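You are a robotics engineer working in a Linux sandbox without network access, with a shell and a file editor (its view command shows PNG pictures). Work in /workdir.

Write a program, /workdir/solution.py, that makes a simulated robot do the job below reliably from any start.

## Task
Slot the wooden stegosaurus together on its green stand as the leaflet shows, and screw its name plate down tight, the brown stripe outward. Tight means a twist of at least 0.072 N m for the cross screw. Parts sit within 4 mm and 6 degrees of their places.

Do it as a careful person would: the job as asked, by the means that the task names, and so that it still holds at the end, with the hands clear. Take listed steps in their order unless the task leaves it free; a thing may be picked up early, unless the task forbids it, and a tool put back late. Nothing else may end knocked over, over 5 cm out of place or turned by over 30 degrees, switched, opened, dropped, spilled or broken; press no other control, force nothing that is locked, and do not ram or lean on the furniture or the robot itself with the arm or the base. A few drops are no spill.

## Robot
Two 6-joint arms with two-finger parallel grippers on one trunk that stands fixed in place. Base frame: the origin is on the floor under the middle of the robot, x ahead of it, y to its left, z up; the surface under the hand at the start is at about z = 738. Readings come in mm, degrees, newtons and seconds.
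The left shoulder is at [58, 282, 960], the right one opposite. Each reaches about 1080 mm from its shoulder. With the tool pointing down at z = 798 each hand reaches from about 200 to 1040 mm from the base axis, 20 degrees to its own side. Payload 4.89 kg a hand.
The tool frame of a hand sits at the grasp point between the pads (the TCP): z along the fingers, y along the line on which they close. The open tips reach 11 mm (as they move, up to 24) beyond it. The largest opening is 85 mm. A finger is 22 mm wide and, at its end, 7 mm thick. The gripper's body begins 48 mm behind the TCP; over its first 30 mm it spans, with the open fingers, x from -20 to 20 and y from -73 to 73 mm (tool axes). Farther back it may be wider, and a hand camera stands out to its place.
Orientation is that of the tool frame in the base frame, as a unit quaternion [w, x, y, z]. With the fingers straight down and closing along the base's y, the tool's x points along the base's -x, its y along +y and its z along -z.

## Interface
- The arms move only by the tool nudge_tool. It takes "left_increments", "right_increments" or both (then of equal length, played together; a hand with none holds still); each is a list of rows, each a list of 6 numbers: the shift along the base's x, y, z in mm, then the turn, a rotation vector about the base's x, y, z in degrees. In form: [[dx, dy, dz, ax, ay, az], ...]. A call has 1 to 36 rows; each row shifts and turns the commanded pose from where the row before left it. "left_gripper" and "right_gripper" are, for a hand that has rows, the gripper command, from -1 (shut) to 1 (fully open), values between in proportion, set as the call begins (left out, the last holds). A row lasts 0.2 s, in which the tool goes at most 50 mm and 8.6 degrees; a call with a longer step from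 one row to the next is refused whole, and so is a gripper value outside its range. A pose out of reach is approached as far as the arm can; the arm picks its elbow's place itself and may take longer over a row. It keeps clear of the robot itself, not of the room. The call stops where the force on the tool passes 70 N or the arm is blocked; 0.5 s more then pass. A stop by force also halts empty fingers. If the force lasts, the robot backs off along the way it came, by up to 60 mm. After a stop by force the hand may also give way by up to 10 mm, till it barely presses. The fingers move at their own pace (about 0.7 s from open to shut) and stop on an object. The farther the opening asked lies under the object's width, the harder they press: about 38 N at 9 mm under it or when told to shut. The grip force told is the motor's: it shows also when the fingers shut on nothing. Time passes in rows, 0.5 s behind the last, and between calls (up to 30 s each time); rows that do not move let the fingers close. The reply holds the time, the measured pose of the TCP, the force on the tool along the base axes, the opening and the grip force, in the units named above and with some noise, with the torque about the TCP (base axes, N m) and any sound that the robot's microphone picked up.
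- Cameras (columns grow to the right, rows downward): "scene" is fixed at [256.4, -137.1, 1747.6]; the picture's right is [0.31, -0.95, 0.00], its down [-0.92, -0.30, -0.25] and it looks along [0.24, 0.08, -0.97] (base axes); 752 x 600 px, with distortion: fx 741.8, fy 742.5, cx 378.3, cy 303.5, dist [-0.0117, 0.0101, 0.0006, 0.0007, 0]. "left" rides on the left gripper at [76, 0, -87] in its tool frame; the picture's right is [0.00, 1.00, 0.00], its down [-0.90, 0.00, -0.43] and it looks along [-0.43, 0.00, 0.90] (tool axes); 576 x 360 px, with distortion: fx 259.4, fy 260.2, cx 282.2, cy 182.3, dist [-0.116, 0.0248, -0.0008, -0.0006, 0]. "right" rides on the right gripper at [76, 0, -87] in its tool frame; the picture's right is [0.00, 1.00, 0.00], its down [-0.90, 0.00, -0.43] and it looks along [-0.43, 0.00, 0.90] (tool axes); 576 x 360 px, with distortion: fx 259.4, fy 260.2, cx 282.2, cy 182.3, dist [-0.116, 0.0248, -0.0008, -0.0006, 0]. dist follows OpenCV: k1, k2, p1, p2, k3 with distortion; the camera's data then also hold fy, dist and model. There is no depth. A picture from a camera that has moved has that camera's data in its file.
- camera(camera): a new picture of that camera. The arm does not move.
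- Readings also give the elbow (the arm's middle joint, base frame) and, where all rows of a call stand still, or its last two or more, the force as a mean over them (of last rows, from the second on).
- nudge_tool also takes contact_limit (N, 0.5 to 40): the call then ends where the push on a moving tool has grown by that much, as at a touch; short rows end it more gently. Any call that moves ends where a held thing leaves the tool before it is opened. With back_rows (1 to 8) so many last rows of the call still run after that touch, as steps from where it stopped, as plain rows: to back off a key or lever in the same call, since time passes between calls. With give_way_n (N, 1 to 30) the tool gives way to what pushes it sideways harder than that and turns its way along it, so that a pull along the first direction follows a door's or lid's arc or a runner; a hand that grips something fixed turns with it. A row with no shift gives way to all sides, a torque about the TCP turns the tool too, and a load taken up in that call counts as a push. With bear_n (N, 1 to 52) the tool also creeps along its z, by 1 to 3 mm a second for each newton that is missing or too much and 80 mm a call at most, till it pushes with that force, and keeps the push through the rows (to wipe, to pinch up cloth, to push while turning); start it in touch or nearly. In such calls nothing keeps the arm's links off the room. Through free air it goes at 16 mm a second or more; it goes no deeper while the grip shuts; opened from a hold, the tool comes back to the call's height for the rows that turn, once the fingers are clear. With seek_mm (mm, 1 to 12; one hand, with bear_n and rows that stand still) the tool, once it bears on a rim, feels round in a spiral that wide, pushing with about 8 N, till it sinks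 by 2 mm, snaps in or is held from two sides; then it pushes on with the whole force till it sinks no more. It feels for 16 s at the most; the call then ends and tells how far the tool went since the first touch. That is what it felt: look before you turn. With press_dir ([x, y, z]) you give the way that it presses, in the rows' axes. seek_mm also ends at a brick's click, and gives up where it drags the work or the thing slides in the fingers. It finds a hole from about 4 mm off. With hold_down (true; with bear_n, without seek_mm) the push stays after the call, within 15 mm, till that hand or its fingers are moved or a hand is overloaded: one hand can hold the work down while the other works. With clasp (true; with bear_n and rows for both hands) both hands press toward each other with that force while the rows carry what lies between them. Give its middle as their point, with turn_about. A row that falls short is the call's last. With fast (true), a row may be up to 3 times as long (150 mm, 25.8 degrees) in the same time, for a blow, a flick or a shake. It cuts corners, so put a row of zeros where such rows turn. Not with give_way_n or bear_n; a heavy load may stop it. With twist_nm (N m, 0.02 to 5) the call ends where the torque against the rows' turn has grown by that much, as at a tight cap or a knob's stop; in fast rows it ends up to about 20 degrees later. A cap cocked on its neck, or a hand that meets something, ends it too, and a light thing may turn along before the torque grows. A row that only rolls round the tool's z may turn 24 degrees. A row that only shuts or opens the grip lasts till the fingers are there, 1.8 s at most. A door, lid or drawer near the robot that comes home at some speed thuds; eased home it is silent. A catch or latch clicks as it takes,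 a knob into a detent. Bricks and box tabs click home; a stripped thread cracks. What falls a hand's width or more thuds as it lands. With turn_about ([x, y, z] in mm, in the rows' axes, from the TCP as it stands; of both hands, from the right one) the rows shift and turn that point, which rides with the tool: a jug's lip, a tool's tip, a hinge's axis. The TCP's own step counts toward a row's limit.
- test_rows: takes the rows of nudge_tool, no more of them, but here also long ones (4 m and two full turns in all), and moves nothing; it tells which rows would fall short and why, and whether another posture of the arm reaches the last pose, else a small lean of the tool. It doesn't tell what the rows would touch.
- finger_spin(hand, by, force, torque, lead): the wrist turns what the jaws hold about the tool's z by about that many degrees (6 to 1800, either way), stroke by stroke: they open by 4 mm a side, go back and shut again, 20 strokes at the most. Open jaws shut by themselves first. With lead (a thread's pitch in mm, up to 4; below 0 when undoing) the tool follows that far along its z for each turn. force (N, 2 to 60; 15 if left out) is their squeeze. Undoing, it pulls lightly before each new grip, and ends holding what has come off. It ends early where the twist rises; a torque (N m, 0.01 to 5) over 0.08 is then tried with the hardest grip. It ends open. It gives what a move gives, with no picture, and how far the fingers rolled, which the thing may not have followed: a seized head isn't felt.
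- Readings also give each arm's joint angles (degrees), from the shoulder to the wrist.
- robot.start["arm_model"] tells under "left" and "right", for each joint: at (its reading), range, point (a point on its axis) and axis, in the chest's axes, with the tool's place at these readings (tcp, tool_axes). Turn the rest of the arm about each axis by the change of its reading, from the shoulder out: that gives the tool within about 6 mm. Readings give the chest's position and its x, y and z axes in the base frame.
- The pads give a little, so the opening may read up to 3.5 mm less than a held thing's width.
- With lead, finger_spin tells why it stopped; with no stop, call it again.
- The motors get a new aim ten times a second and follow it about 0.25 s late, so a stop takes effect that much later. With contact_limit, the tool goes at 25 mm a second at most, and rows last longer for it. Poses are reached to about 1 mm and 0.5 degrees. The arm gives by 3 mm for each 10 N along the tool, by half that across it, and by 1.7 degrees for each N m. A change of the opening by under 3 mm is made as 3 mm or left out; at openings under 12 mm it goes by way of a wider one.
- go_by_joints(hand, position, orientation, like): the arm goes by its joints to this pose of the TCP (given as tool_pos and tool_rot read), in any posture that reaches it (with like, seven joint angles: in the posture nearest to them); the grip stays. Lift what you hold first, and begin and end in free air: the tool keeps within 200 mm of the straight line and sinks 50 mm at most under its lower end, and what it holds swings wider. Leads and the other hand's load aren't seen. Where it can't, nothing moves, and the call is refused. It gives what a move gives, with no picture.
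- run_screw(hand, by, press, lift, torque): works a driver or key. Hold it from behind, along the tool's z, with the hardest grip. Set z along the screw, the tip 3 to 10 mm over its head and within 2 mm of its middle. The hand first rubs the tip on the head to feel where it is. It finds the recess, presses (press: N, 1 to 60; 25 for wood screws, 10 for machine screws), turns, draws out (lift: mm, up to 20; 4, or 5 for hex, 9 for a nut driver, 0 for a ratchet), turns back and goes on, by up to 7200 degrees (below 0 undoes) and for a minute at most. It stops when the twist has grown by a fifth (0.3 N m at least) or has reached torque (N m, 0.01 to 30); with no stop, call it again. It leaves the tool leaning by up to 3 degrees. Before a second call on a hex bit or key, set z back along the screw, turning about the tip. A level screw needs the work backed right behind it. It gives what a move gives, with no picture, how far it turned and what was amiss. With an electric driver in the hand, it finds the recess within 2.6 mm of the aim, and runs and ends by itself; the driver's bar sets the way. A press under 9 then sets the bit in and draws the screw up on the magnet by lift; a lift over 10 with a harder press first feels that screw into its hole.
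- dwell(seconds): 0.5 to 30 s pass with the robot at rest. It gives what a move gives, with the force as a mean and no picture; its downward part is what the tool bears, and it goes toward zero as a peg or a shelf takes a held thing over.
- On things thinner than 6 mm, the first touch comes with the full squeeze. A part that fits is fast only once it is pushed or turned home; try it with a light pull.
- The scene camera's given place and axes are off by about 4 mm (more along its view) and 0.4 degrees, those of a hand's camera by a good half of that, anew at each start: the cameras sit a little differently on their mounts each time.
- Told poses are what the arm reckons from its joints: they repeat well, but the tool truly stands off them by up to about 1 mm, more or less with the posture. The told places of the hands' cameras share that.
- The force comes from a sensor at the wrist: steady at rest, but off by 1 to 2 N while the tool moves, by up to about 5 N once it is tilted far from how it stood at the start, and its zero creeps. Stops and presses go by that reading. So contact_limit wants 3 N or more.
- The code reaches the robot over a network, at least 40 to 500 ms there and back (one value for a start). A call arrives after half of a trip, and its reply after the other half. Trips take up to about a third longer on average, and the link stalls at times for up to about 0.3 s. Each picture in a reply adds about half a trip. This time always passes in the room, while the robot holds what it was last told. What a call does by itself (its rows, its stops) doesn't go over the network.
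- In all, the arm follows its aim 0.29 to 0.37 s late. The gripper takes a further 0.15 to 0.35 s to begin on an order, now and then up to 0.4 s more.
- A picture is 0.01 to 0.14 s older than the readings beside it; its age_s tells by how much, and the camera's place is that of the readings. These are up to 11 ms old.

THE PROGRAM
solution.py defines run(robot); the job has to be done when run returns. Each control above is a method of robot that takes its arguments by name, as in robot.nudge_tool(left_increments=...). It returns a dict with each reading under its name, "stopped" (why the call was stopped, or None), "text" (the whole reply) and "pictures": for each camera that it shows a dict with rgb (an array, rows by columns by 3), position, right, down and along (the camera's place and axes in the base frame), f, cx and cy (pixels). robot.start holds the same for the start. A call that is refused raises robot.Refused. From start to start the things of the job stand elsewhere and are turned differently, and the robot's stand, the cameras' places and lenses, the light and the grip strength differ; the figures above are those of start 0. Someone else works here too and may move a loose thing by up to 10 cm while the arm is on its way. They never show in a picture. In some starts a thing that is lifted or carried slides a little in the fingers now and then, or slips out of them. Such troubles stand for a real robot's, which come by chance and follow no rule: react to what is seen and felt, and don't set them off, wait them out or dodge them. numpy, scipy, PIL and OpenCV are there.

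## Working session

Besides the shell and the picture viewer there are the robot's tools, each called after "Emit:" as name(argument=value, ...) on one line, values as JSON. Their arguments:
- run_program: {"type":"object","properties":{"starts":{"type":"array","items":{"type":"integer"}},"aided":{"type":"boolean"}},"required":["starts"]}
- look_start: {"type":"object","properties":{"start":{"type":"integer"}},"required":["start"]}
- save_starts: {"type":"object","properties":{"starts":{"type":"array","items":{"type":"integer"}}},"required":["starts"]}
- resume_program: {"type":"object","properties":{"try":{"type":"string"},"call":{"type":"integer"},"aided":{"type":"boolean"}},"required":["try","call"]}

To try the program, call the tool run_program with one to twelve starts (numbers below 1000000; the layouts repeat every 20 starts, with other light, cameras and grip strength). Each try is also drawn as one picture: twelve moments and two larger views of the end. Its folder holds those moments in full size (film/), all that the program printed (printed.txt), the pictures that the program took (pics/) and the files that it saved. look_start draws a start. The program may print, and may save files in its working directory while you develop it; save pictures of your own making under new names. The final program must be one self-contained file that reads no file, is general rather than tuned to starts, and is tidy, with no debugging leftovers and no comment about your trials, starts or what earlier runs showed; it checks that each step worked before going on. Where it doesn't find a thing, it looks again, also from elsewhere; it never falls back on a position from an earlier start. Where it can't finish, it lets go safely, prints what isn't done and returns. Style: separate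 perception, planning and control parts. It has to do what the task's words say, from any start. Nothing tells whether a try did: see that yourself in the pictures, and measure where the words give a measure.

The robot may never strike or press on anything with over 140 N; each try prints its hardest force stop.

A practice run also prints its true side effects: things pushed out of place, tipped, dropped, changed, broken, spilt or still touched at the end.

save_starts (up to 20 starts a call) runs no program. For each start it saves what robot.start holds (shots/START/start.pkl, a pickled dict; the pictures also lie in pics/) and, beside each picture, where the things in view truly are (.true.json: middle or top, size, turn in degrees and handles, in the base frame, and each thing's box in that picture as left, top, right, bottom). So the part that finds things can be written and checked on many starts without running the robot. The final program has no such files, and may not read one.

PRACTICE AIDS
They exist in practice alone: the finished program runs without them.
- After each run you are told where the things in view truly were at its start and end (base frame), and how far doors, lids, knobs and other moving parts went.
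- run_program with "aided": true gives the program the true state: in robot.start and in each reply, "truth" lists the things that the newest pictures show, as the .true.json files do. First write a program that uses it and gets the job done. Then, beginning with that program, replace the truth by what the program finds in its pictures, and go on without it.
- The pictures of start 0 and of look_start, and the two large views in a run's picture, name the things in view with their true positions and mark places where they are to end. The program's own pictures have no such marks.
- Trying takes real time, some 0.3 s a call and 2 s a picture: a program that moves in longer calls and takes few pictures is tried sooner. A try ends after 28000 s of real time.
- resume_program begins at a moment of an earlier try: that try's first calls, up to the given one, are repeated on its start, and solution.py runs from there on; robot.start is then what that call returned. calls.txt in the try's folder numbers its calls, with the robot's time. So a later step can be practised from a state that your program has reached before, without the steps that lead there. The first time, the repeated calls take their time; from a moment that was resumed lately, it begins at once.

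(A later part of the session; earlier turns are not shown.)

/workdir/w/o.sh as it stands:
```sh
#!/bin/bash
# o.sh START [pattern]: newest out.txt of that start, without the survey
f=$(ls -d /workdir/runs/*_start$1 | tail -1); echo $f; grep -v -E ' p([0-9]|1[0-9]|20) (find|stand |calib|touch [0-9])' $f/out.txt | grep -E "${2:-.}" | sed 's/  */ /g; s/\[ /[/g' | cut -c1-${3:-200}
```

Emit:
run_program(starts=[6,44,45,50], aided=true)

```text
start 6: the program ran to its end; ended at 1489 s after 476 calls; force stops 0; side effects: none; picture: runs/032_start6/film.png
truly, at the start (base frame, mm): dinosaur stand middle [439.0, -73.0, 749.0], turned -86.0 degrees; short leg frame middle [509.0, -323.0, 787.0], turned 6.0 degrees; tall leg frame middle [550.0, 232.0, 795.0], turned 12.0 degrees; red rib middle [460.0, 212.0, 784.0], turned 12.0 degrees; orange rib middle [463.0, -327.0, 794.0], turned 6.0 degrees; yellow rib middle [505.0, 222.0, 789.0], turned 12.0 degrees; blue rib middle [416.0, 202.0, 777.0], turned 12.0 degrees; tail spike piece middle [418.0, -332.0, 769.0], turned 6.0 degrees; dinosaur backbone middle [560.0, -40.0, 793.0], turned -90.0 degrees; dinosaur head middle [408.0, 76.0, 752.0], turned -47.0 degrees; name plate middle [308.0, -10.0, 763.0], turned -92.0 degrees; cross screw middle [467.0, -234.0, 744.0], turned 23.0 degrees; cross screw middle [537.0, -257.0, 744.0], turned 137.0 degrees; backbone rest middle [560.0, -26.0, 771.0], turned -90.0 degrees; slotted stand middle [483.0, 217.0, 748.0], turned -78.0 degrees; stegosaurus leaflet middle [737.0, -47.0, 873.0], turned -90.0 degrees
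truly, at the end (base frame, mm): dinosaur stand middle [426.0, -68.0, 749.0], turned -85.0 degrees; short leg frame middle [439.0, -4.0, 787.0], turned 95.0 degrees; tall leg frame middle [451.0, -132.0, 795.0], turned -85.0 degrees; red rib middle [442.0, -37.0, 847.0], turned -85.0 degrees; orange rib middle [445.0, -69.0, 854.0], turned 96.0 degrees; yellow rib middle [448.0, -101.0, 854.0], turned -85.0 degrees; blue rib middle [454.0, -165.0, 839.0], turned -84.0 degrees; tail spike piece middle [458.0, -198.0, 835.0], turned 96.0 degrees; dinosaur backbone middle [446.0, -82.0, 829.0], turned -85.0 degrees; dinosaur head middle [432.0, 70.0, 830.0], turned -85.0 degrees; name plate middle [384.0, -72.0, 759.0], turned -85.0 degrees; cross screw middle [386.0, -110.0, 757.0], turned -51.0 degrees; cross screw middle [380.0, -34.0, 757.0], turned -38.0 degrees; corrugated card middle [450.0, -539.0, 755.0], turned -88.0 degrees; white two-by-three brick middle [427.0, 438.0, 752.0], turned -90.0 degrees; purple two-by-two brick middle [506.0, 464.0, 752.0], turned -86.0 degrees
All done.

start 44: the program ran to its end; ended at 1386 s after 461 calls; force stops 0; side effects: none; picture: runs/032_start44/film.png
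truly, at the start (base frame, mm): dinosaur stand middle [611.0, -16.0, 740.0], turned -103.0 degrees; short leg frame middle [506.0, -257.0, 778.0], turned -13.0 degrees; tall leg frame middle [607.0, 153.0, 786.0], turned -25.0 degrees; red rib middle [523.0, 192.0, 775.0], turned -25.0 degrees; orange rib middle [462.0, -246.0, 785.0], turned -13.0 degrees; yellow rib middle [565.0, 172.0, 780.0], turned -25.0 degrees; blue rib middle [482.0, 211.0, 768.0], turned -25.0 degrees; tail spike piece middle [417.0, -236.0, 760.0], turned -13.0 degrees; dinosaur backbone middle [738.0, -56.0, 784.0], turned -101.0 degrees; dinosaur head middle [570.0, 299.0, 743.0], turned 131.0 degrees; name plate middle [492.0, 60.0, 754.0], turned -109.0 degrees; cross screw middle [617.0, 304.0, 735.0], turned -177.0 degrees; cross screw middle [687.0, -309.0, 735.0], turned 76.0 degrees; stubby screwdriver middle [424.0, -132.0, 784.0], turned 67.0 degrees; backbone rest middle [740.0, -42.0, 762.0], turned -101.0 degrees; slotted stand middle [462.0, -246.0, 739.0], turned -103.0 degrees
truly, at the end (base frame, mm): dinosaur stand middle [642.0, -224.0, 740.0], turned -162.0 degrees; short leg frame middle [709.0, -223.0, 778.0], turned 18.0 degrees; tall leg frame middle [588.0, -261.0, 786.0], turned -162.0 degrees; red rib middle [524.0, 192.0, 775.0], turned -25.0 degrees; orange rib middle [457.0, -249.0, 785.0], turned -16.0 degrees; yellow rib middle [565.0, 172.0, 780.0], turned -25.0 degrees; blue rib middle [482.0, 211.0, 768.0], turned -25.0 degrees; tail spike piece middle [413.0, -237.0, 760.0], turned -16.0 degrees; dinosaur backbone middle [570.0, -9.0, 762.0], turned 60.0 degrees; dinosaur head middle [570.0, 299.0, 743.0], turned 131.0 degrees; name plate middle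 [628.0, -184.0, 750.0], turned -162.0 degrees; cross screw middle [593.0, -195.0, 748.0], turned -85.0 degrees; cross screw middle [665.0, -172.0, 748.0], turned -114.0 degrees; corrugated card middle [501.0, -482.0, 746.0], turned -99.0 degrees; daisy blotter middle [590.0, -497.0, 745.0], turned -99.0 degrees; drying rest middle [590.0, -497.0, 738.0], turned -99.0 degrees
Couldn't fit the backbone: the left arm didn't get there (it fell short).
Not done: fit backbone

start 45: the program ran to its end; ended at 1884 s after 648 calls; force stops 0; side effects: none; picture: runs/032_start45/film.png
truly, at the start (base frame, mm): dinosaur stand middle [734.0, -125.0, 741.0], turned -70.0 degrees; short leg frame middle [924.0, -342.0, 779.0], turned 0.0 degrees; tall leg frame middle [819.0, 176.0, 787.0], turned 17.0 degrees; red rib middle [731.0, 149.0, 776.0], turned 17.0 degrees; orange rib middle [878.0, -343.0, 786.0], turned 0.0 degrees; yellow rib middle [775.0, 163.0, 781.0], turned 17.0 degrees; blue rib middle [687.0, 136.0, 769.0], turned 17.0 degrees; tail spike piece middle [832.0, -343.0, 761.0], turned 0.0 degrees; dinosaur backbone middle [871.0, -109.0, 785.0], turned -80.0 degrees; dinosaur head middle [807.0, 75.0, 744.0], turned 82.0 degrees; name plate middle [595.0, -55.0, 755.0], turned -86.0 degrees; cross screw middle [733.0, 35.0, 736.0], turned 103.0 degrees; cross screw middle [553.0, 10.0, 736.0], turned -123.0 degrees; stubby screwdriver middle [608.0, -259.0, 785.0], turned 90.0 degrees; purple two-by-two brick middle [673.0, 382.0, 744.0], turned -75.0 degrees; yellow two-by-two sloped brick middle [659.0, 445.0, 744.0], turned 100.0 degrees
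truly, at the end (base frame, mm): dinosaur stand middle [745.0, -191.0, 741.0], turned -69.0 degrees; short leg frame middle [740.0, -125.0, 780.0], turned 111.0 degrees; tall leg frame middle [786.0, -244.0, 788.0], turned 110.0 degrees; red rib middle [751.0, -155.0, 841.0], turned -69.0 degrees; orange rib middle [763.0, -185.0, 848.0], turned 112.0 degrees; yellow rib middle [775.0, -215.0, 849.0], turned -68.0 degrees; blue rib middle [798.0, -275.0, 834.0], turned -68.0 degrees; tail spike piece middle [633.0, 68.0, 757.0], turned -30.0 degrees; dinosaur backbone middle [768.0, -198.0, 822.0], turned -68.0 degrees; dinosaur head middle [807.0, 75.0, 744.0], turned 82.0 degrees; name plate middle [705.0, -206.0, 751.0], turned -69.0 degrees; cross screw middle [692.0, -170.0, 749.0], turned 27.0 degrees; cross screw middle [718.0, -241.0, 749.0], turned 19.0 degrees; pink two-by-three brick middle [519.0, 400.0, 744.0], turned -77.0 degrees; yellow two-by-three building plate middle [584.0, 419.0, 738.0], turned -76.0 degrees; white two-by-three brick middle [601.0, 342.0, 744.0], turned -78.0 degrees
Couldn't fit the tail spikes: the tail spikes didn't go in.
Not done: fit tail spikes

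start 50: the program ran to its end; ended at 1378 s after 477 calls; force stops 0; side effects: none; picture: runs/032_start50/film.png
truly, at the start (base frame, mm): dinosaur stand middle [696.0, -62.0, 747.0], turned 90.0 degrees; short leg frame middle [655.0, -352.0, 785.0], turned -30.0 degrees; tall leg frame middle [775.0, 162.0, 793.0], turned 2.0 degrees; red rib middle [683.0, 158.0, 782.0], turned 2.0 degrees; orange rib middle [615.0, -329.0, 792.0], turned -30.0 degrees; yellow rib middle [729.0, 160.0, 787.0], turned 2.0 degrees; blue rib middle [637.0, 156.0, 775.0], turned 2.0 degrees; tail spike piece middle [575.0, -307.0, 767.0], turned -30.0 degrees; dinosaur backbone middle [833.0, -30.0, 791.0], turned -84.0 degrees; dinosaur head middle [664.0, 247.0, 750.0], turned 77.0 degrees; name plate middle [580.0, -7.0, 761.0], turned -99.0 degrees; cross screw middle [595.0, 89.0, 742.0], turned 165.0 degrees; cross screw middle [771.0, -280.0, 742.0], turned 152.0 degrees; red round brick middle [745.0, 374.0, 750.0], turned 91.0 degrees; white two-by-three brick middle [661.0, 410.0, 750.0], turned -89.0 degrees; purple two-by-two brick middle [740.0, 436.0, 750.0], turned -86.0 degrees
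truly, at the end (base frame, mm): dinosaur stand middle [681.0, -64.0, 747.0], turned 89.0 degrees; short leg frame middle [660.0, -126.0, 785.0], turned -91.0 degrees; tall leg frame middle [663.0, 2.0, 793.0], turned 89.0 degrees; red rib middle [662.0, -93.0, 845.0], turned -90.0 degrees; orange rib middle [663.0, -59.0, 864.0], turned -91.0 degrees; yellow rib middle [729.0, 160.0, 787.0], turned 2.0 degrees; blue rib middle [637.0, 156.0, 775.0], turned 2.0 degrees; tail spike piece middle [574.0, -306.0, 767.0], turned -29.0 degrees; dinosaur backbone middle [662.0, -48.0, 827.0], turned 89.0 degrees; dinosaur head middle [664.0, 247.0, 750.0], turned 77.0 degrees; name plate middle [725.0, -64.0, 757.0], turned 89.0 degrees; cross screw middle [723.0, -102.0, 755.0], turned -4.0 degrees; cross screw middle [725.0, -26.0, 755.0], turned 141.0 degrees; pink two-by-three brick middle [592.0, 482.0, 750.0], turned -88.0 degrees; yellow two-by-three building plate middle [659.0, 489.0, 744.0], turned -87.0 degrees; stubby screwdriver middle [551.0, -209.0, 791.0], turned 22.0 degrees
Couldn't fit the orange rib: the orange rib doesn't sit right.
Not done: fit orange rib
```

```bash
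cd /workdir/w && ./o.sh 6 . 170 | grep -v -E 'TRUTH oss screw.*t7[0-9]' | cut -d' ' -f2- | head -250
```

```text
/workdir/runs/032_start6
0.0 c0 p0 STEP find kit
102.9 c56 p20 STEP fit name plate
102.9 c56 p20 plan name plate left [0.00 0.00 25.05 | 180.00 0.00 180.00] 0.00
136.9 c60 p21 hover name plate 0.66 [307.12 -10.30 760.81 | 0.01 0.06 -91.84] [-0.33 -0.58 0.04 | 0.01 0.06 0.23]
136.9 c60 p21 TRUTH ame plate [308 -10 763] y-92 t0 rel[-72. -126. 6.]
144.0 c63 p21 grasp name plate 22.00 22 [0.3 0.2 0.2]
149.4 c67 p22 sighted [-0.33 -0.16 0.09 | -0.04 0.04 0.11] [0.51 0.62]
155.3 c69 p23 sighted [-0.10 0.00 0.99 | 0.02 0.81 -0.32] [0.56 0.56]
159.3 c71 p23 laid [-0.78 0.09 1.68 | 0.06 0.31 -0.38] [0.5 0.2 0.7]
162.8 c74 p24 seated name plate 0.66 [-0.08 0.22 0.02 | -0.00 0.00 0.09]
162.8 c74 p24 TRUTH ame plate [396 -75 759] y-85 t0 rel[-1. -43. 2.]
162.8 c74 p24 STEP fit screw 1
186.2 c81 p27 screw [539.81 -259.85 743.67] 0.32 [532.31 -250.29 742.07 | 0.00 -78.00 126.54]
186.2 c81 p27 plan screw 1 right [23.80 0.00 1.30 | 180.00 -78.00 180.00] 0.00 left [0.00 0.00 35.09 | 180.00 0.00 180.00] 0.00
193.0 c84 p28 hover screw 1 0.48 [530.81 -251.83 742.05 | 0.01 -77.98 134.92] [-0.09 2.12 0.33 | 8.20 -0.11 1.74]
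200.4 c87 p28 low -0.16
203.1 c89 p28 grasp screw 1 4.00 4.00 [0. -0.1 0.5]
219.5 c96 p30 offered [-0.08 -0.26 -0.41 | -0.01 -0.02 0.19] [0.29 -0.08 -0.75 | -0.07 0.43 0.44] [0.31 0.35 0.7 ]
227.7 c99 p30 low 0.75
230.3 c101 p30 grasp screw 1 9.20 9.00 [-0.4 0.2 -0.3]
241.1 c106 p31 sighted [0.01 0.31 -0.03 | 1.17 0.51 -0.01] [0.48 0.62 0.47] [0.53 0.96 0.01 | 0.00 0.00 0.27]
244.1 c108 p32 sighted [-0.28 0.10 -0.18 | 0.34 0.35 0.00] [0.41 0.63 0.43] [-0.06 0.86 0.00 | -0.00 0.00 0.29]
250.4 c110 p32 gauge [5.23 -5.26 6.91 | 0.25 0.07 0.13] [0.1 -0.3 0.4]
257.4 c112 p32 tap [0.11 -0.17 -0.30 | 0.25 0.07 0.13] [0.1 -0.5 0.4]
317.3 c115 p32 > finger_spin {'hand': 'left', 'by': 900, 'force': 15, 'lead': 0.8, 'torque': 0.03} ['fingers rolled: 655.0', 'strokes: 6', 'stopped: the twist at the wri
321.0 c118 p33 seated screw 1 0.34 [-0.06 -0.18 0.04 | 0.20 0.09 0.00] name plate 0.54 [0.25 0.01 0.00 | 0.00 0.00 0.06]
321.0 c118 p33 TRUTH ame plate [396 -75 759] y-86 t0 rel[-0. -43. 2.]; oss screw [467 -234 744] y23 t78 rel[164. 17. -13.]; oss screw [393 -37 760] y21 t0 rel[-38. -43. 
321.0 c118 p33 STEP fit screw 2
344.4 c125 p36 screw [467.81 -237.35 743.67] 0.42 [469.51 -226.98 742.09 | -0.00 -78.00 73.49]
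344.4 c125 p36 plan screw 2 right [23.80 0.00 1.30 | 180.00 -78.00 180.00] 0.00 left [0.00 0.00 35.09 | 180.00 0.00 180.00] 0.00
350.9 c127 p37 hover screw 2 0.45 [469.29 -226.38 742.09 | 0.00 -77.99 75.30] [0.11 0.38 -0.50 | 1.77 0.00 0.38]
358.1 c130 p37 low -0.02
360.8 c132 p37 grasp screw 2 4.00 4.00 [0.1 -0.2 -0.2]
375.8 c139 p39 offered [-0.13 -0.07 -0.18 | -0.00 -0.02 0.25] [0.10 0.08 -0.50 | -0.03 0.45 -0.25] [0.41 0.41 0.7 ]
383.8 c142 p39 low 0.98
386.5 c144 p39 grasp screw 2 8.80 9.00 [0.5 0.4 0. ]
397.2 c149 p40 sighted [1.16 0.25 0.74 | 0.79 -0.08 0.04] [0.32 0.62 0.53] [-0.59 0.62 0.10 | 0.00 0.00 0.95]
400.2 c151 p41 sighted [0.65 -0.10 0.55 | -0.32 0.11 0.01] [0.42 0.63 0.5 ] [-0.60 0.55 0.06 | 0.00 0.00 0.81]
407.1 c153 p41 gauge [-5.27 5.64 5.51 | -0.23 0.13 0.06] [0.4 0.1 0.5]
414.3 c155 p41 tap [-0.26 -0.34 -0.19 | -0.23 0.13 0.06] [0.3 0.3 0.4]
478.9 c158 p41 > finger_spin {'hand': 'left', 'by': 900, 'force': 15, 'lead': 0.8, 'torque': 0.03} ['fingers rolled: 900.0', 'strokes: 7']
482.5 c161 p42 seated screw 2 0.26 [0.07 -0.12 1.34 | 0.65 0.45 0.01] name plate 0.60 [-0.61 0.56 0.06 | 0.00 0.00 0.14]
482.5 c161 p42 TRUTH ame plate [396 -75 759] y-86 t0 rel[-0. -43. 2.]; oss screw [398 -113 760] y123 t0 rel[38. -44. 3.]; oss screw [393 -38 760] y21 t0 rel[-37. -44. 3.
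482.5 c161 p42 STEP tighten screw 1
482.5 c161 p42 plan screwdriver left [0.00 0.00 85.51 | 180.00 0.00 90.00] 0.00
487.5 c164 p43 hover screwdriver 0.32 [300.27 -217.40 743.36 | -0.09 0.08 43.95] [-0.01 0.52 -0.07 | -0.09 0.08 -0.07]
487.5 c164 p43 TRUTH rewdriver [300 -214 793] y84 t83 rel[132. -149. 36.]
495.1 c167 p43 grasp screwdriver 35.30 32.50 [1. 0.3 -0.1]
507.4 c174 p45 sighted [0.05 -0.66 1.11 | -0.32 -0.08 -0.01] [0.23 0.45 0.58 0.72]
512.0 c177 p47 sighted [0.35 -0.06 0.64 | 0.02 -0.28 0.00] [0.22 0.5 0.57 0.72]
577.1 c180 p47 > run_screw {'hand': 'left', 'by': 2400, 'press': 10, 'lift': 4, 'torque': 0.13} ['turned: 471.0']
577.1 c180 p47 driven [-0.74 3.36 5.48 | -0.66 -0.20 -135.35] [0.5 0.5 -1.4]
578.6 c182 p48 sighted [-0.50 -1.03 -2.76 | -0.58 0.47 -0.00] [0.31 0.7 ]
578.6 c182 p48 TRUTH ame plate [394 -73 759] y-86 t0 rel[0. -42. 2.]; oss screw [396 -111 760] y124 t0 rel[38. -43. 3.]; oss screw [390 -36 759] y146 t0 rel[-37. -44. 2.
644.9 c184 p48 > run_screw {'hand': 'left', 'by': 2400, 'press': 10, 'lift': 4, 'torque': 0.13} ['turned: 772.0']
644.9 c184 p48 driven [-0.68 5.81 0.18 | -1.30 0.29 -143.18] [0.3 0.4 -1.8]
646.8 c186 p49 sighted [-0.13 -0.07 1.15 | -0.17 0.10 0.01] [0.26 0.7 ]
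646.8 c186 p49 TRUTH ame plate [390 -70 759] y-86 t0 rel[-1. -42. 2.]; oss screw [392 -109 760] y124 t0 rel[38. -43. 3.]; oss screw [387 -33 757] y136 t0 rel[-38. -42. 0
684.3 c188 p49 > run_screw {'hand': 'left', 'by': 2400, 'press': 10, 'lift': 4, 'torque': 0.13} ['turned: 162.0', 'stopped: the twist has grown']
684.3 c188 p49 driven [1.27 -0.57 -4.32 | -1.26 0.48 41.20] [1.3 0.3 -0.1]
686.4 c190 p50 sighted [0.27 1.02 -0.13 | 0.60 -0.21 -0.00] [0.27 0.64]
686.4 c190 p50 TRUTH ame plate [390 -70 759] y-86 t0 rel[0. -42. 2.]; oss screw [392 -108 760] y124 t0 rel[38. -43. 3.]; oss screw [386 -32 757] y-39 t0 rel[-38. -43. 0.
686.4 c190 p50 STEP tighten screw 2
686.4 c190 p50 plan screwdriver left [-0.05 -0.10 86.06 | -180.00 -0.29 90.00] 0.00
693.3 c194 p52 sighted [0.33 1.01 2.06 | 0.80 -0.30 0.00] [0.21 0.49 0.64 0.77]
697.9 c197 p54 sighted [-0.66 -0.49 -0.46 | -0.44 0.54 -0.01] [0.22 0.47 0.62 0.75]
760.6 c200 p54 > run_screw {'hand': 'left', 'by': 2400, 'press': 10, 'lift': 4, 'torque': 0.13} ['turned: 592.0']
760.6 c200 p54 driven [0.85 2.71 4.13 | -0.57 0.78 -139.66] [0.9 0.4 -1.6]
762.3 c202 p55 sighted [0.03 -1.52 -1.23 | -1.17 -0.01 0.01] [0.29 0.75]
762.3 c202 p55 TRUTH ame plate [389 -68 759] y-86 t0 rel[-1. -42. 2.]; oss screw [390 -106 758] y-40 t0 rel[37. -44. 1.]; oss screw [386 -30 757] y-40 t0 rel[-39. -42. 0
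817.9 c204 p55 > run_screw {'hand': 'left', 'by': 2400, 'press': 10, 'lift': 4, 'torque': 0.13} ['turned: 561.0']
817.9 c204 p55 driven [-0.16 5.18 1.72 | -1.24 0.81 -145.40] [0.3 0.4 -1.6]
819.6 c206 p56 sighted [0.09 -0.16 -0.57 | 0.03 -0.07 -0.00] [0.28 0.72]
819.6 c206 p56 TRUTH ame plate [388 -66 759] y-87 t0 rel[-0. -42. 2.]; oss screw [389 -104 757] y133 t0 rel[38. -43. 0.]; oss screw [385 -28 757] y-41 t0 rel[-38. -43. 0
859.3 c208 p56 > run_screw {'hand': 'left', 'by': 2400, 'press': 10, 'lift': 4, 'torque': 0.13} ['turned: 166.0', 'stopped: the twist has grown']
859.3 c208 p56 driven [0.77 -0.60 -5.03 | -1.63 -0.21 27.71] [0.3 0. -0.6]
861.5 c210 p57 sighted [0.62 1.84 0.44 | 1.22 -0.53 -0.01] [0.25 0.29]
861.5 c210 p57 TRUTH ame plate [384 -65 775] y-84 t8 rel[-1. -41. 7.]; oss screw [387 -103 775] y-52 t8 rel[37. -42. 7.]; oss screw [379 -28 772] y-38 t8 rel[-39. -42. 4
861.5 c210 p57 STEP put back screwdriver
861.5 c210 p57 plan screwdriver left [0.11 -0.12 85.88 | -179.63 0.16 90.00] 0.00
868.5 c214 p59 sighted [0.63 -0.22 0.76 | 0.28 -0.54 -0.01] [0.24 0.42 0.57 0.63]
872.3 c217 p61 sighted [-1.55 0.69 0.59 | -0.02 1.25 0.01] [0.22 0.47 0.57 0.64]
880.2 c219 p61 tap [-0.02 -0.08 24.37 | 0.11 0.26 -0.10] [0.7 0.2 -1.2]
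888.5 c220 p61 pressed [-0.36 0.05 0.97 | 0.01 0.21 -0.10] [1.1 0.6 0.1]
892.3 c224 p63 seated screwdriver 0.35 [-0.13 -0.13 -0.04 | 1.15 0.61 0.01]
892.3 c224 p63 TRUTH rewdriver [302 -214 793] y107 t84 rel[138. -136. 36.]
892.3 c224 p63 STEP fit short legs
892.3 c224 p63 plan short legs right [0.00 0.00 86.42 | 180.00 0.00 90.00] 0.00
903.9 c228 p64 hover short legs 0.76 [509.49 -322.86 744.65 | 0.02 -0.07 5.68] [0.05 0.17 -0.02 | 0.02 -0.07 0.03]
903.9 c228 p64 TRUTH leg frame [509 -323 787] y6 t0 rel[268. 58. 30.]
911.0 c231 p64 grasp short legs 4.90 5.00 [-0.3 -0.1 0.1]
926.5 c238 p66 sighted [-0.34 -0.24 0.03 | -0.10 0.25 0.12] [0.85 0.58 0.69 0.71]
930.0 c241 p68 sighted [0.21 0.54 -0.07 | -0.18 -0.08 -0.21] [0.85 0.56 0.72 0.72]
937.7 c244 p68 tap 25 0.01 -1.02
944.6 c246 p68 rolled [-2.62 -0.08 5.11 | -0.16 0.12 0.12] [-0.5 -0.3 4.3]
948.3 c247 p68 pressed [-2.05 -0.20 0.21 | -0.28 0.01 0.12] [-0.2 -0.1 1.5]
952.0 c251 p70 seated short legs 0.68 [-0.07 0.22 -0.11 | -0.10 0.06 0.09]
952.0 c251 p70 TRUTH leg frame [436 1 787] y96 t0 rel[-64. 19. 30.]
952.0 c251 p70 STEP fit tall legs
952.0 c251 p70 plan tall legs right [0.00 0.00 103.22 | 180.00 0.00 90.00] 0.00
960.9 c254 p71 hover tall legs 0.85 [550.55 231.81 745.06 | 0.03 -0.04 -167.71] [-0.93 0.74 -0.03 | 0.03 -0.04 -0.33]
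960.9 c254 p71 TRUTH leg frame [550 232 795] y12 t0 rel[-282. 156. 38.]
968.1 c257 p71 grasp tall legs 5.20 5.00 [0.2 0.2 0.3]
981.5 c263 p73 sighted [-0.23 -0.26 -0.15 | -0.04 0.05 0.10] [0.89 0.64 0.77 0.65]
984.8 c266 p75 sighted [0.37 0.01 -0.73 | -0.11 -0.08 -0.33] [0.87 0.64 0.77 0.66]
992.8 c269 p75 tap 25 -0.08 -2.05
999.5 c271 p75 rolled [-3.03 -0.68 3.17 | -0.14 0.17 -0.31] [-0.2 0. 2.2]
c272 p75 pressed [-2.62 -0.62 -0.43 | -0.14 0.17 -0.31] [-0.3 0.3 1.5]
c276 p77 seated tall legs 0.75 [-0.02 0.01 0.49 | -0.14 -0.06 0.04]
c276 p77 TRUTH leg frame [449 -129 795] y-84 t0 rel[64. 18. 38.]
c276 p77 STEP fit backbone
c276 p77 plan backbone left [14.00 0.00 80.68 | 180.00 0.00 180.00] 0.00
c280 p78 hover backbone 0.63 [560.28 -25.77 752.39 | -0.01 0.03 -90.26] [-0.21 -0.49 0.04 | -0.01 0.03 -0.09]
c280 p78 TRUTH backbone [560 -40 793] y-90 t0 rel[-13. 138. 36.]
c283 p78 grasp backbone 4.90 5.00 [0.4 0.1 -0.4]
c290 p80 sighted [0.14 -0.02 0.75 | -0.02 -0.15 0.11] [0.75 0.61 0.65 0.66 0.68 0.54 0.61 0.51] [0.15 -0.24 -0.03 | 0.07 -0.08 0.28] [-0.10 0.03 0.06 | 0.03 -0.02 
c293 p82 sighted [0.06 -0.08 0.39 | 0.16 -0.05 0.09] [0.75 0.61 0.69 0.69 0.54 0.57 0.16 0.5 ] [-0.02 -0.15 0.08 | 0.07 -0.09 0.15] [-0.18 0.02 0.07 | 0.02 0.90 -0
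c295 p82 bridge [0.73 0.28 11.65 | 0.32 -0.92 -0.25] [0.6 -1.4 0.8]
c299 p84 sighted [0.07 -0.02 -0.19 | -0.07 0.27 0.03] [0.75 0.59 0.7 0.66 0.63 0.58 0.19 0.46] [-0.18 -0.05 0.14 | 0.04 0.39 0.16] [-0.02 -0.01 0.22 | 0.04 -0.77 -
c301 p84 bridge [-0.23 0.05 3.31 | 0.06 -0.07 0.12] [0.9 0.9 0.6]
c302 p84 pressed [0.90 -0.15 0.24 | 0.04 -0.40 0.12] [1.3 -0.6 -0.2]
c306 p86 seated backbone 0.63 [0.07 0.06 0.40 | 0.17 -0.06 0.06] short legs 0.60 [-0.02 -0.17 -0.05 | 0.06 0.41 0.18] tall legs 0.57 [-0.14 0.05 0.02 | 0.02 0.10 -
c306 p86 TRUTH leg frame [437 -1 787] y96 t0 rel[-63. 19. 30.]; leg frame [450 -128 795] y-84 t0 rel[64. 18. 38.]; backbone [445 -78 829] y-84 t0 rel[14. 19. 72.]
c306 p86 STEP fit red rib
c306 p86 plan red rib right [0.00 0.00 84.42 | 180.00 0.00 -90.00] 0.50
c310 p87 hover red rib 0.84 [461.08 212.01 744.57 | -0.01 0.14 12.66] [-0.31 0.15 -0.09 | -0.01 0.14 0.01]
c310 p87 TRUTH red rib [461 212 784] y12 t0 rel[-273. 65. 27.]
c313 p87 grasp red rib 4.90 5.00 [0. -0.1 0.8]
c320 p89 sighted [-0.21 -0.09 0.88 | 0.27 -0.01 -0.10] [0.75 0.83 0.64 0.61 0.64 0.73] [-0.32 0.09 0.68 | 0.10 0.08 0.18]
c323 p91 sighted [0.35 0.19 -0.52 | 0.24 -0.13 0.09] [0.79 0.69 0.67 0.6 0.58 0.69] [-0.01 0.25 0.19 | 0.42 -0.01 0.19]
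c325 p91 tap [-0.11 -0.77 2.58 | -0.15 0.01 -0.03] [-0.3 0. 3.5]
c326 p91 pressed [-0.43 -0.25 0.58 | -0.49 0.03 -0.03] [-0.1 -0.3 1.9]
c330 p93 seated red rib 0.66 [0.55 -0.13 0.12 | -0.42 -0.37 -1.02] backbone 0.64 [-0.39 -0.05 0.35 | -0.01 0.01 0.21]
c330 p93 TRUTH red rib [440 -32 847] y-84 t1 rel[-32. 18. 90.]; backbone [445 -77 829] y-84 t0 rel[13. 19. 72.]
c330 p93 STEP fit orange rib
c330 p93 plan orange rib right [0.00 0.00 101.42 | 180.00 0.00 -90.00] 0.00
c332 p94 hover orange rib 0.62 [463.66 -327.29 744.76 | -0.10 -0.04 -174.10] [-0.14 0.09 -0.05 | -0.10 -0.04 -0.01]
c332 p94 TRUTH range rib [464 -327 794] y6 t0 rel[264. 12. 37.]
c335 p94 grasp orange rib 4.90 5.00 [0.1 0.1 0.3]
c341 p96 sighted [-0.04 0.50 0.54 | 0.32 0.02 -0.02] [0.09 0.59 0.63 0.57 0.62 0.71] [-0.37 -0.02 0.76 | -0.00 0.21 0.18]
c344 p98 sighted [0.04 -0.30 -0.30 | -0.02 0.02 0.05] [0.24 0.51 0.69 0.56 0.6 0.66] [-0.24 -0.09 0.42 | 0.15 0.02 0.21]
c346 p98 tap [-0.30 -0.16 3.69 | 0.19 -0.03 0.13] [-0.4 0.4 3.3]
c347 p98 pressed [-0.15 0.13 1.09 | 0.07 -0.14 0.13] [-0.9 0.1 1.5]
c351 p100 seated orange rib 0.58 [0.01 0.19 1.05 | -0.30 -0.20 -0.39] backbone 0.63 [-0.24 -0.25 0.30 | -0.07 0.09 0.14]
c351 p100 TRUTH range rib [444 -64 854] y96 t0 rel[-0. 19. 97.]; backbone [445 -77 829] y-84 t0 rel[13. 19. 72.]
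c351 p100 STEP fit yellow rib
c351 p100 plan yellow rib right [0.00 0.00 92.42 | 180.00 0.00 90.00] 0.00
c354 p101 hover yellow rib 0.64 [505.85 221.83 744.57 | 0.02 -0.08 -167.94] [-0.08 0.18 -0.10 | 0.02 -0.08 0.04]
c354 p101 TRUTH ellow rib [506 222 789] y12 t0 rel[-278. 111. 32.]
c357 p101 grasp yellow rib 4.90 5.00 [-0.4 0.9 0.5]
c363 p103 sighted [0.49 0.13 0.56 | 0.32 -0.20 -0.21] [0.83 0.62 0.72 0.6 0.59 0.69] [-0.15 -0.13 0.66 | -0.04 -0.03 0.11]
c366 p105 sighted [-0.44 0.22 0.15 | -0.54 0.15 0.16] [0.83 0.59 0.71 0.61 0.58 0.68] [-0.23 0.27 0.05 | -0.03 -0.05 0.20]
c368 p105 tap [0.04 0.31 2.74 | 0.24 -0.01 -0.01] [-0.2 0.1 1.3]
c369 p105 pressed [0.03 0.20 1.24 | 0.24 -0.01 0.11] [-0.1 0.2 1.2]
c373 p107 seated yellow rib 0.64 [0.06 0.11 0.72 | 0.13 0.18 -0.26] backbone 0.61 [-0.05 0.16 0.53 | -0.24 0.04 0.20]
c373 p107 TRUTH ellow rib [448 -96 854] y-84 t0 rel[32. 20. 97.]; backbone [445 -77 829] y-84 t0 rel[13. 19. 72.]
c373 p107 STEP fit blue rib
c373 p107 plan blue rib right [0.00 0.00 73.42 | 180.00 0.00 -90.00] 1.00
c376 p108 hover blue rib 0.79 [416.04 202.33 743.97 | -0.03 -0.18 11.89] [-0.29 0.45 -0.15 | -0.03 -0.18 0.53]
c376 p108 TRUTH blue rib [416 202 777] y12 t0 rel[-267. 19. 20.]
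c379 p108 grasp blue rib 4.90 5.00 [-0.6 0. 0.5]
c385 p110 sighted [-0.59 0.16 0.73 | 0.19 0.31 -0.24] [0.77 0.68 0.73 0.64 0.56 0.46] [-0.24 0.09 -0.14 | -0.29 0.02 0.20]
c388 p112 sighted [0.41 -0.32 -0.17 | -0.13 -0.18 0.06] [0.77 0.67 0.7 0.65 0.56 0.52] [-0.19 0.19 0.33 | -0.11 0.20 0.21]
c392 p112 bear red rib left [441.09 -27.64 923.95 | -170.21 6.97 150.60] [0.71 0.24 -14.75] [2. 0.8 9.8]
c394 p112 tap [0.03 -0.42 3.89 | -0.18 0.08 -0.02] [0.1 0.1 2.9]
c395 p112 pressed [0.13 -0.52 -0.21 | -0.18 0.08 -0.02] [0.7 0. 2.2]
c399 p113 seated blue rib 0.83 [-0.51 -0.12 -0.02 | 0.07 0.18 0.32] backbone 0.58 [0.44 -0.09 -0.12 | -0.18 -0.05 0.10]
c399 p113 TRUTH blue rib [453 -160 839] y-84 t0 rel[96. 18. 82.]; backbone [445 -78 829] y-84 t0 rel[14. 19. 72.]
c399 p113 STEP fit tail spikes
c399 p113 plan tail spikes right [0.00 -19.00 54.42 | 180.00 0.00 90.00] 0.83
c402 p114 hover tail spikes 0.86 [417.55 -332.25 744.20 | -0.02 0.03 6.02] [-0.67 -0.17 0.06 | -0.02 0.03 -0.63]
c402 p114 TRUTH ike piece [417 -332 769] y6 t0 rel[264. -36. 12.]
c405 p114 grasp tail spikes 4.90 5.00 [-0.9 0.1 0.5]
c412 p116 sighted [-0.05 -0.05 0.98 | -0.67 0.08 -0.07] [0.62 0.51 0.7 0.59 0.6 0.53] [-0.09 -0.37 0.15 | -0.47 0.15 0.11]
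c415 p118 sighted [-0.09 -0.12 -0.16 | -0.05 -0.04 0.15] [0.65 0.46 0.61 0.56 0.54 0.56] [-0.02 -0.67 0.69 | -0.70 0.70 0.10]
c419 p118 bear orange rib left [444.60 -60.83 941.42 | -171.30 8.30 150.63] [0.4 0.43 -15.32] [0.2 1. 9.7]
c421 p118 tap [-0.33 0.14 14.79 | -0.14 0.12 -0.03] [0.1 0.3 1. ]
c423 p118 tap [0.08 1.55 14.83 | 0.29 -0.48 0.08] [0.1 -0.4 1.4]
c425 p118 tap [-0.31 -1.25 14.69 | 0.07 -0.24 0.09] [-0.8 -0.3 0.8]
c427 p118 tap [-0.49 1.43 14.74 | -0.23 0.47 0.20] [1.1 -0.2 1. ]
c429 p118 tap [-0.40 -0.37 14.77 | 0.35 0.55 0.21] [0.1 -0.5 0.6]
c431 p118 tap [0.34 0.36 14.55 | 0.34 0.32 0.32] [0.1 -0.3 0.6]
c433 p118 tap [-0.58 0.18 14.49 | -0.15 -0.11 -0.14] [0. -0.2 0.9]
c435 p118 tap [-2.22 -0.04 1.93 | 0.45 0.32 0.21] [-0.5 -0.7 4.5]
c436 p118 pressed [-2.47 -0.34 -0.31 | 0.33 0.21 0.21] [-0.6 -1.8 13.9]
c440 p119 seated tail spikes 0.72 [-1.27 -0.30 0.16 | 0.57 -0.97 0.26] backbone 0.60 [0.33 -0.19 0.11 | -0.33 -0.04 0.05]
c440 p119 TRUTH ike piece [457 -194 835] y96 t3 rel[130. 19. 78.]; backbone [445 -79 829] y-84 t1 rel[14. 19. 72.]
c440 p119 STEP fit head
c440 p119 plan head left [0.62 0.00 28.89 | 180.00 12.00 180.00] 0.80
c444 p120 hover head 0.73 [407.60 76.38 740.60 | 0.00 -0.08 -46.89] [-0.18 0.13 0.02 | 0.00 -0.08 -0.70]
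c444 p120 TRUTH saur head [408 76 752] y-47 t0 rel[-144. -2. -5.]
c447 p120 grasp head 22.00 22 [1.3 -0.7 -1. ]
c454 p122 sighted [0.22 0.14 0.42 | -0.03 0.29 -0.10] [0.56 0.55 0.59 0.61 0.61 0.59] [1.46 0.31 3.89 | 0.40 3.15 -0.04]
c457 p124 sighted [-0.41 -0.13 -0.20 | 0.02 -2.18 0.09] [0.56 0.35 0.63 0.59 0.68 0.58] [1.40 0.12 4.01 | 0.02 3.24 0.03]
c461 p124 bear yellow rib right [448.86 -105.86 939.46 | 180.00 0.00 90.00] [0.54 0.56 -16.16] [-0.8 2. 9.8]
c463 p124 tap [-0.50 -0.59 1.62 | 0.02 0.03 -0.13] [1.5 -0.8 -1.2]
c464 p124 pressed [0.02 -0.60 -5.45 | 0.02 0.19 -0.13] [1.8 1. -1.5]
c468 p125 seated head 0.68 [1.38 -0.04 -0.42 | -0.13 1.11 -0.14] backbone 0.72 [-0.16 -0.22 0.06 | -0.24 0.02 0.07]
c468 p125 TRUTH backbone [446 -82 829] y-85 t0 rel[16. 19. 72.]; saur head [432 70 830] y-85 t4 rel[-137. 18. 73.]
c468 p125 STEP check short legs
c475 p128 inspected short legs 0.62 [0.12 -0.10 0.25 | -0.00 -2.42 0.00]
c475 p128 inspected tall legs 0.61 [0.28 -0.46 0.33 | 0.22 -1.79 -0.13]
c475 p128 inspected backbone 0.64 [2.75 0.14 0.61 | -0.24 -0.38 0.22]
c475 p128 inspected red rib 0.63 [-0.03 0.19 0.01 | 0.13 0.33 0.50]
c475 p128 inspected orange rib 0.56 [0.06 0.36 1.02 | 0.09 0.26 0.22]
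c475 p128 inspected yellow rib 0.66 [2.17 -0.38 0.74 | -0.20 -2.66 -0.40]
c475 p128 inspected blue rib 0.72 [-0.23 0.36 -0.22 | 0.46 0.34 -0.23]
c475 p128 inspected tail spikes 0.73 [-1.78 -0.65 0.37 | 1.32 -0.51 0.41]
c475 p128 inspected head 0.69 [0.77 0.21 -0.63 | 0.20 -2.54 -0.12]
c475 p128 STEP check tall legs
c475 p128 STEP check backbone
c475 p128 STEP check red rib
c475 p128 STEP check orange rib
c475 p128 STEP check yellow rib
c475 p128 STEP check blue rib
c475 p128 STEP check tail spikes
c475 p128 STEP check head
c476 p128 cpu 98.32
```

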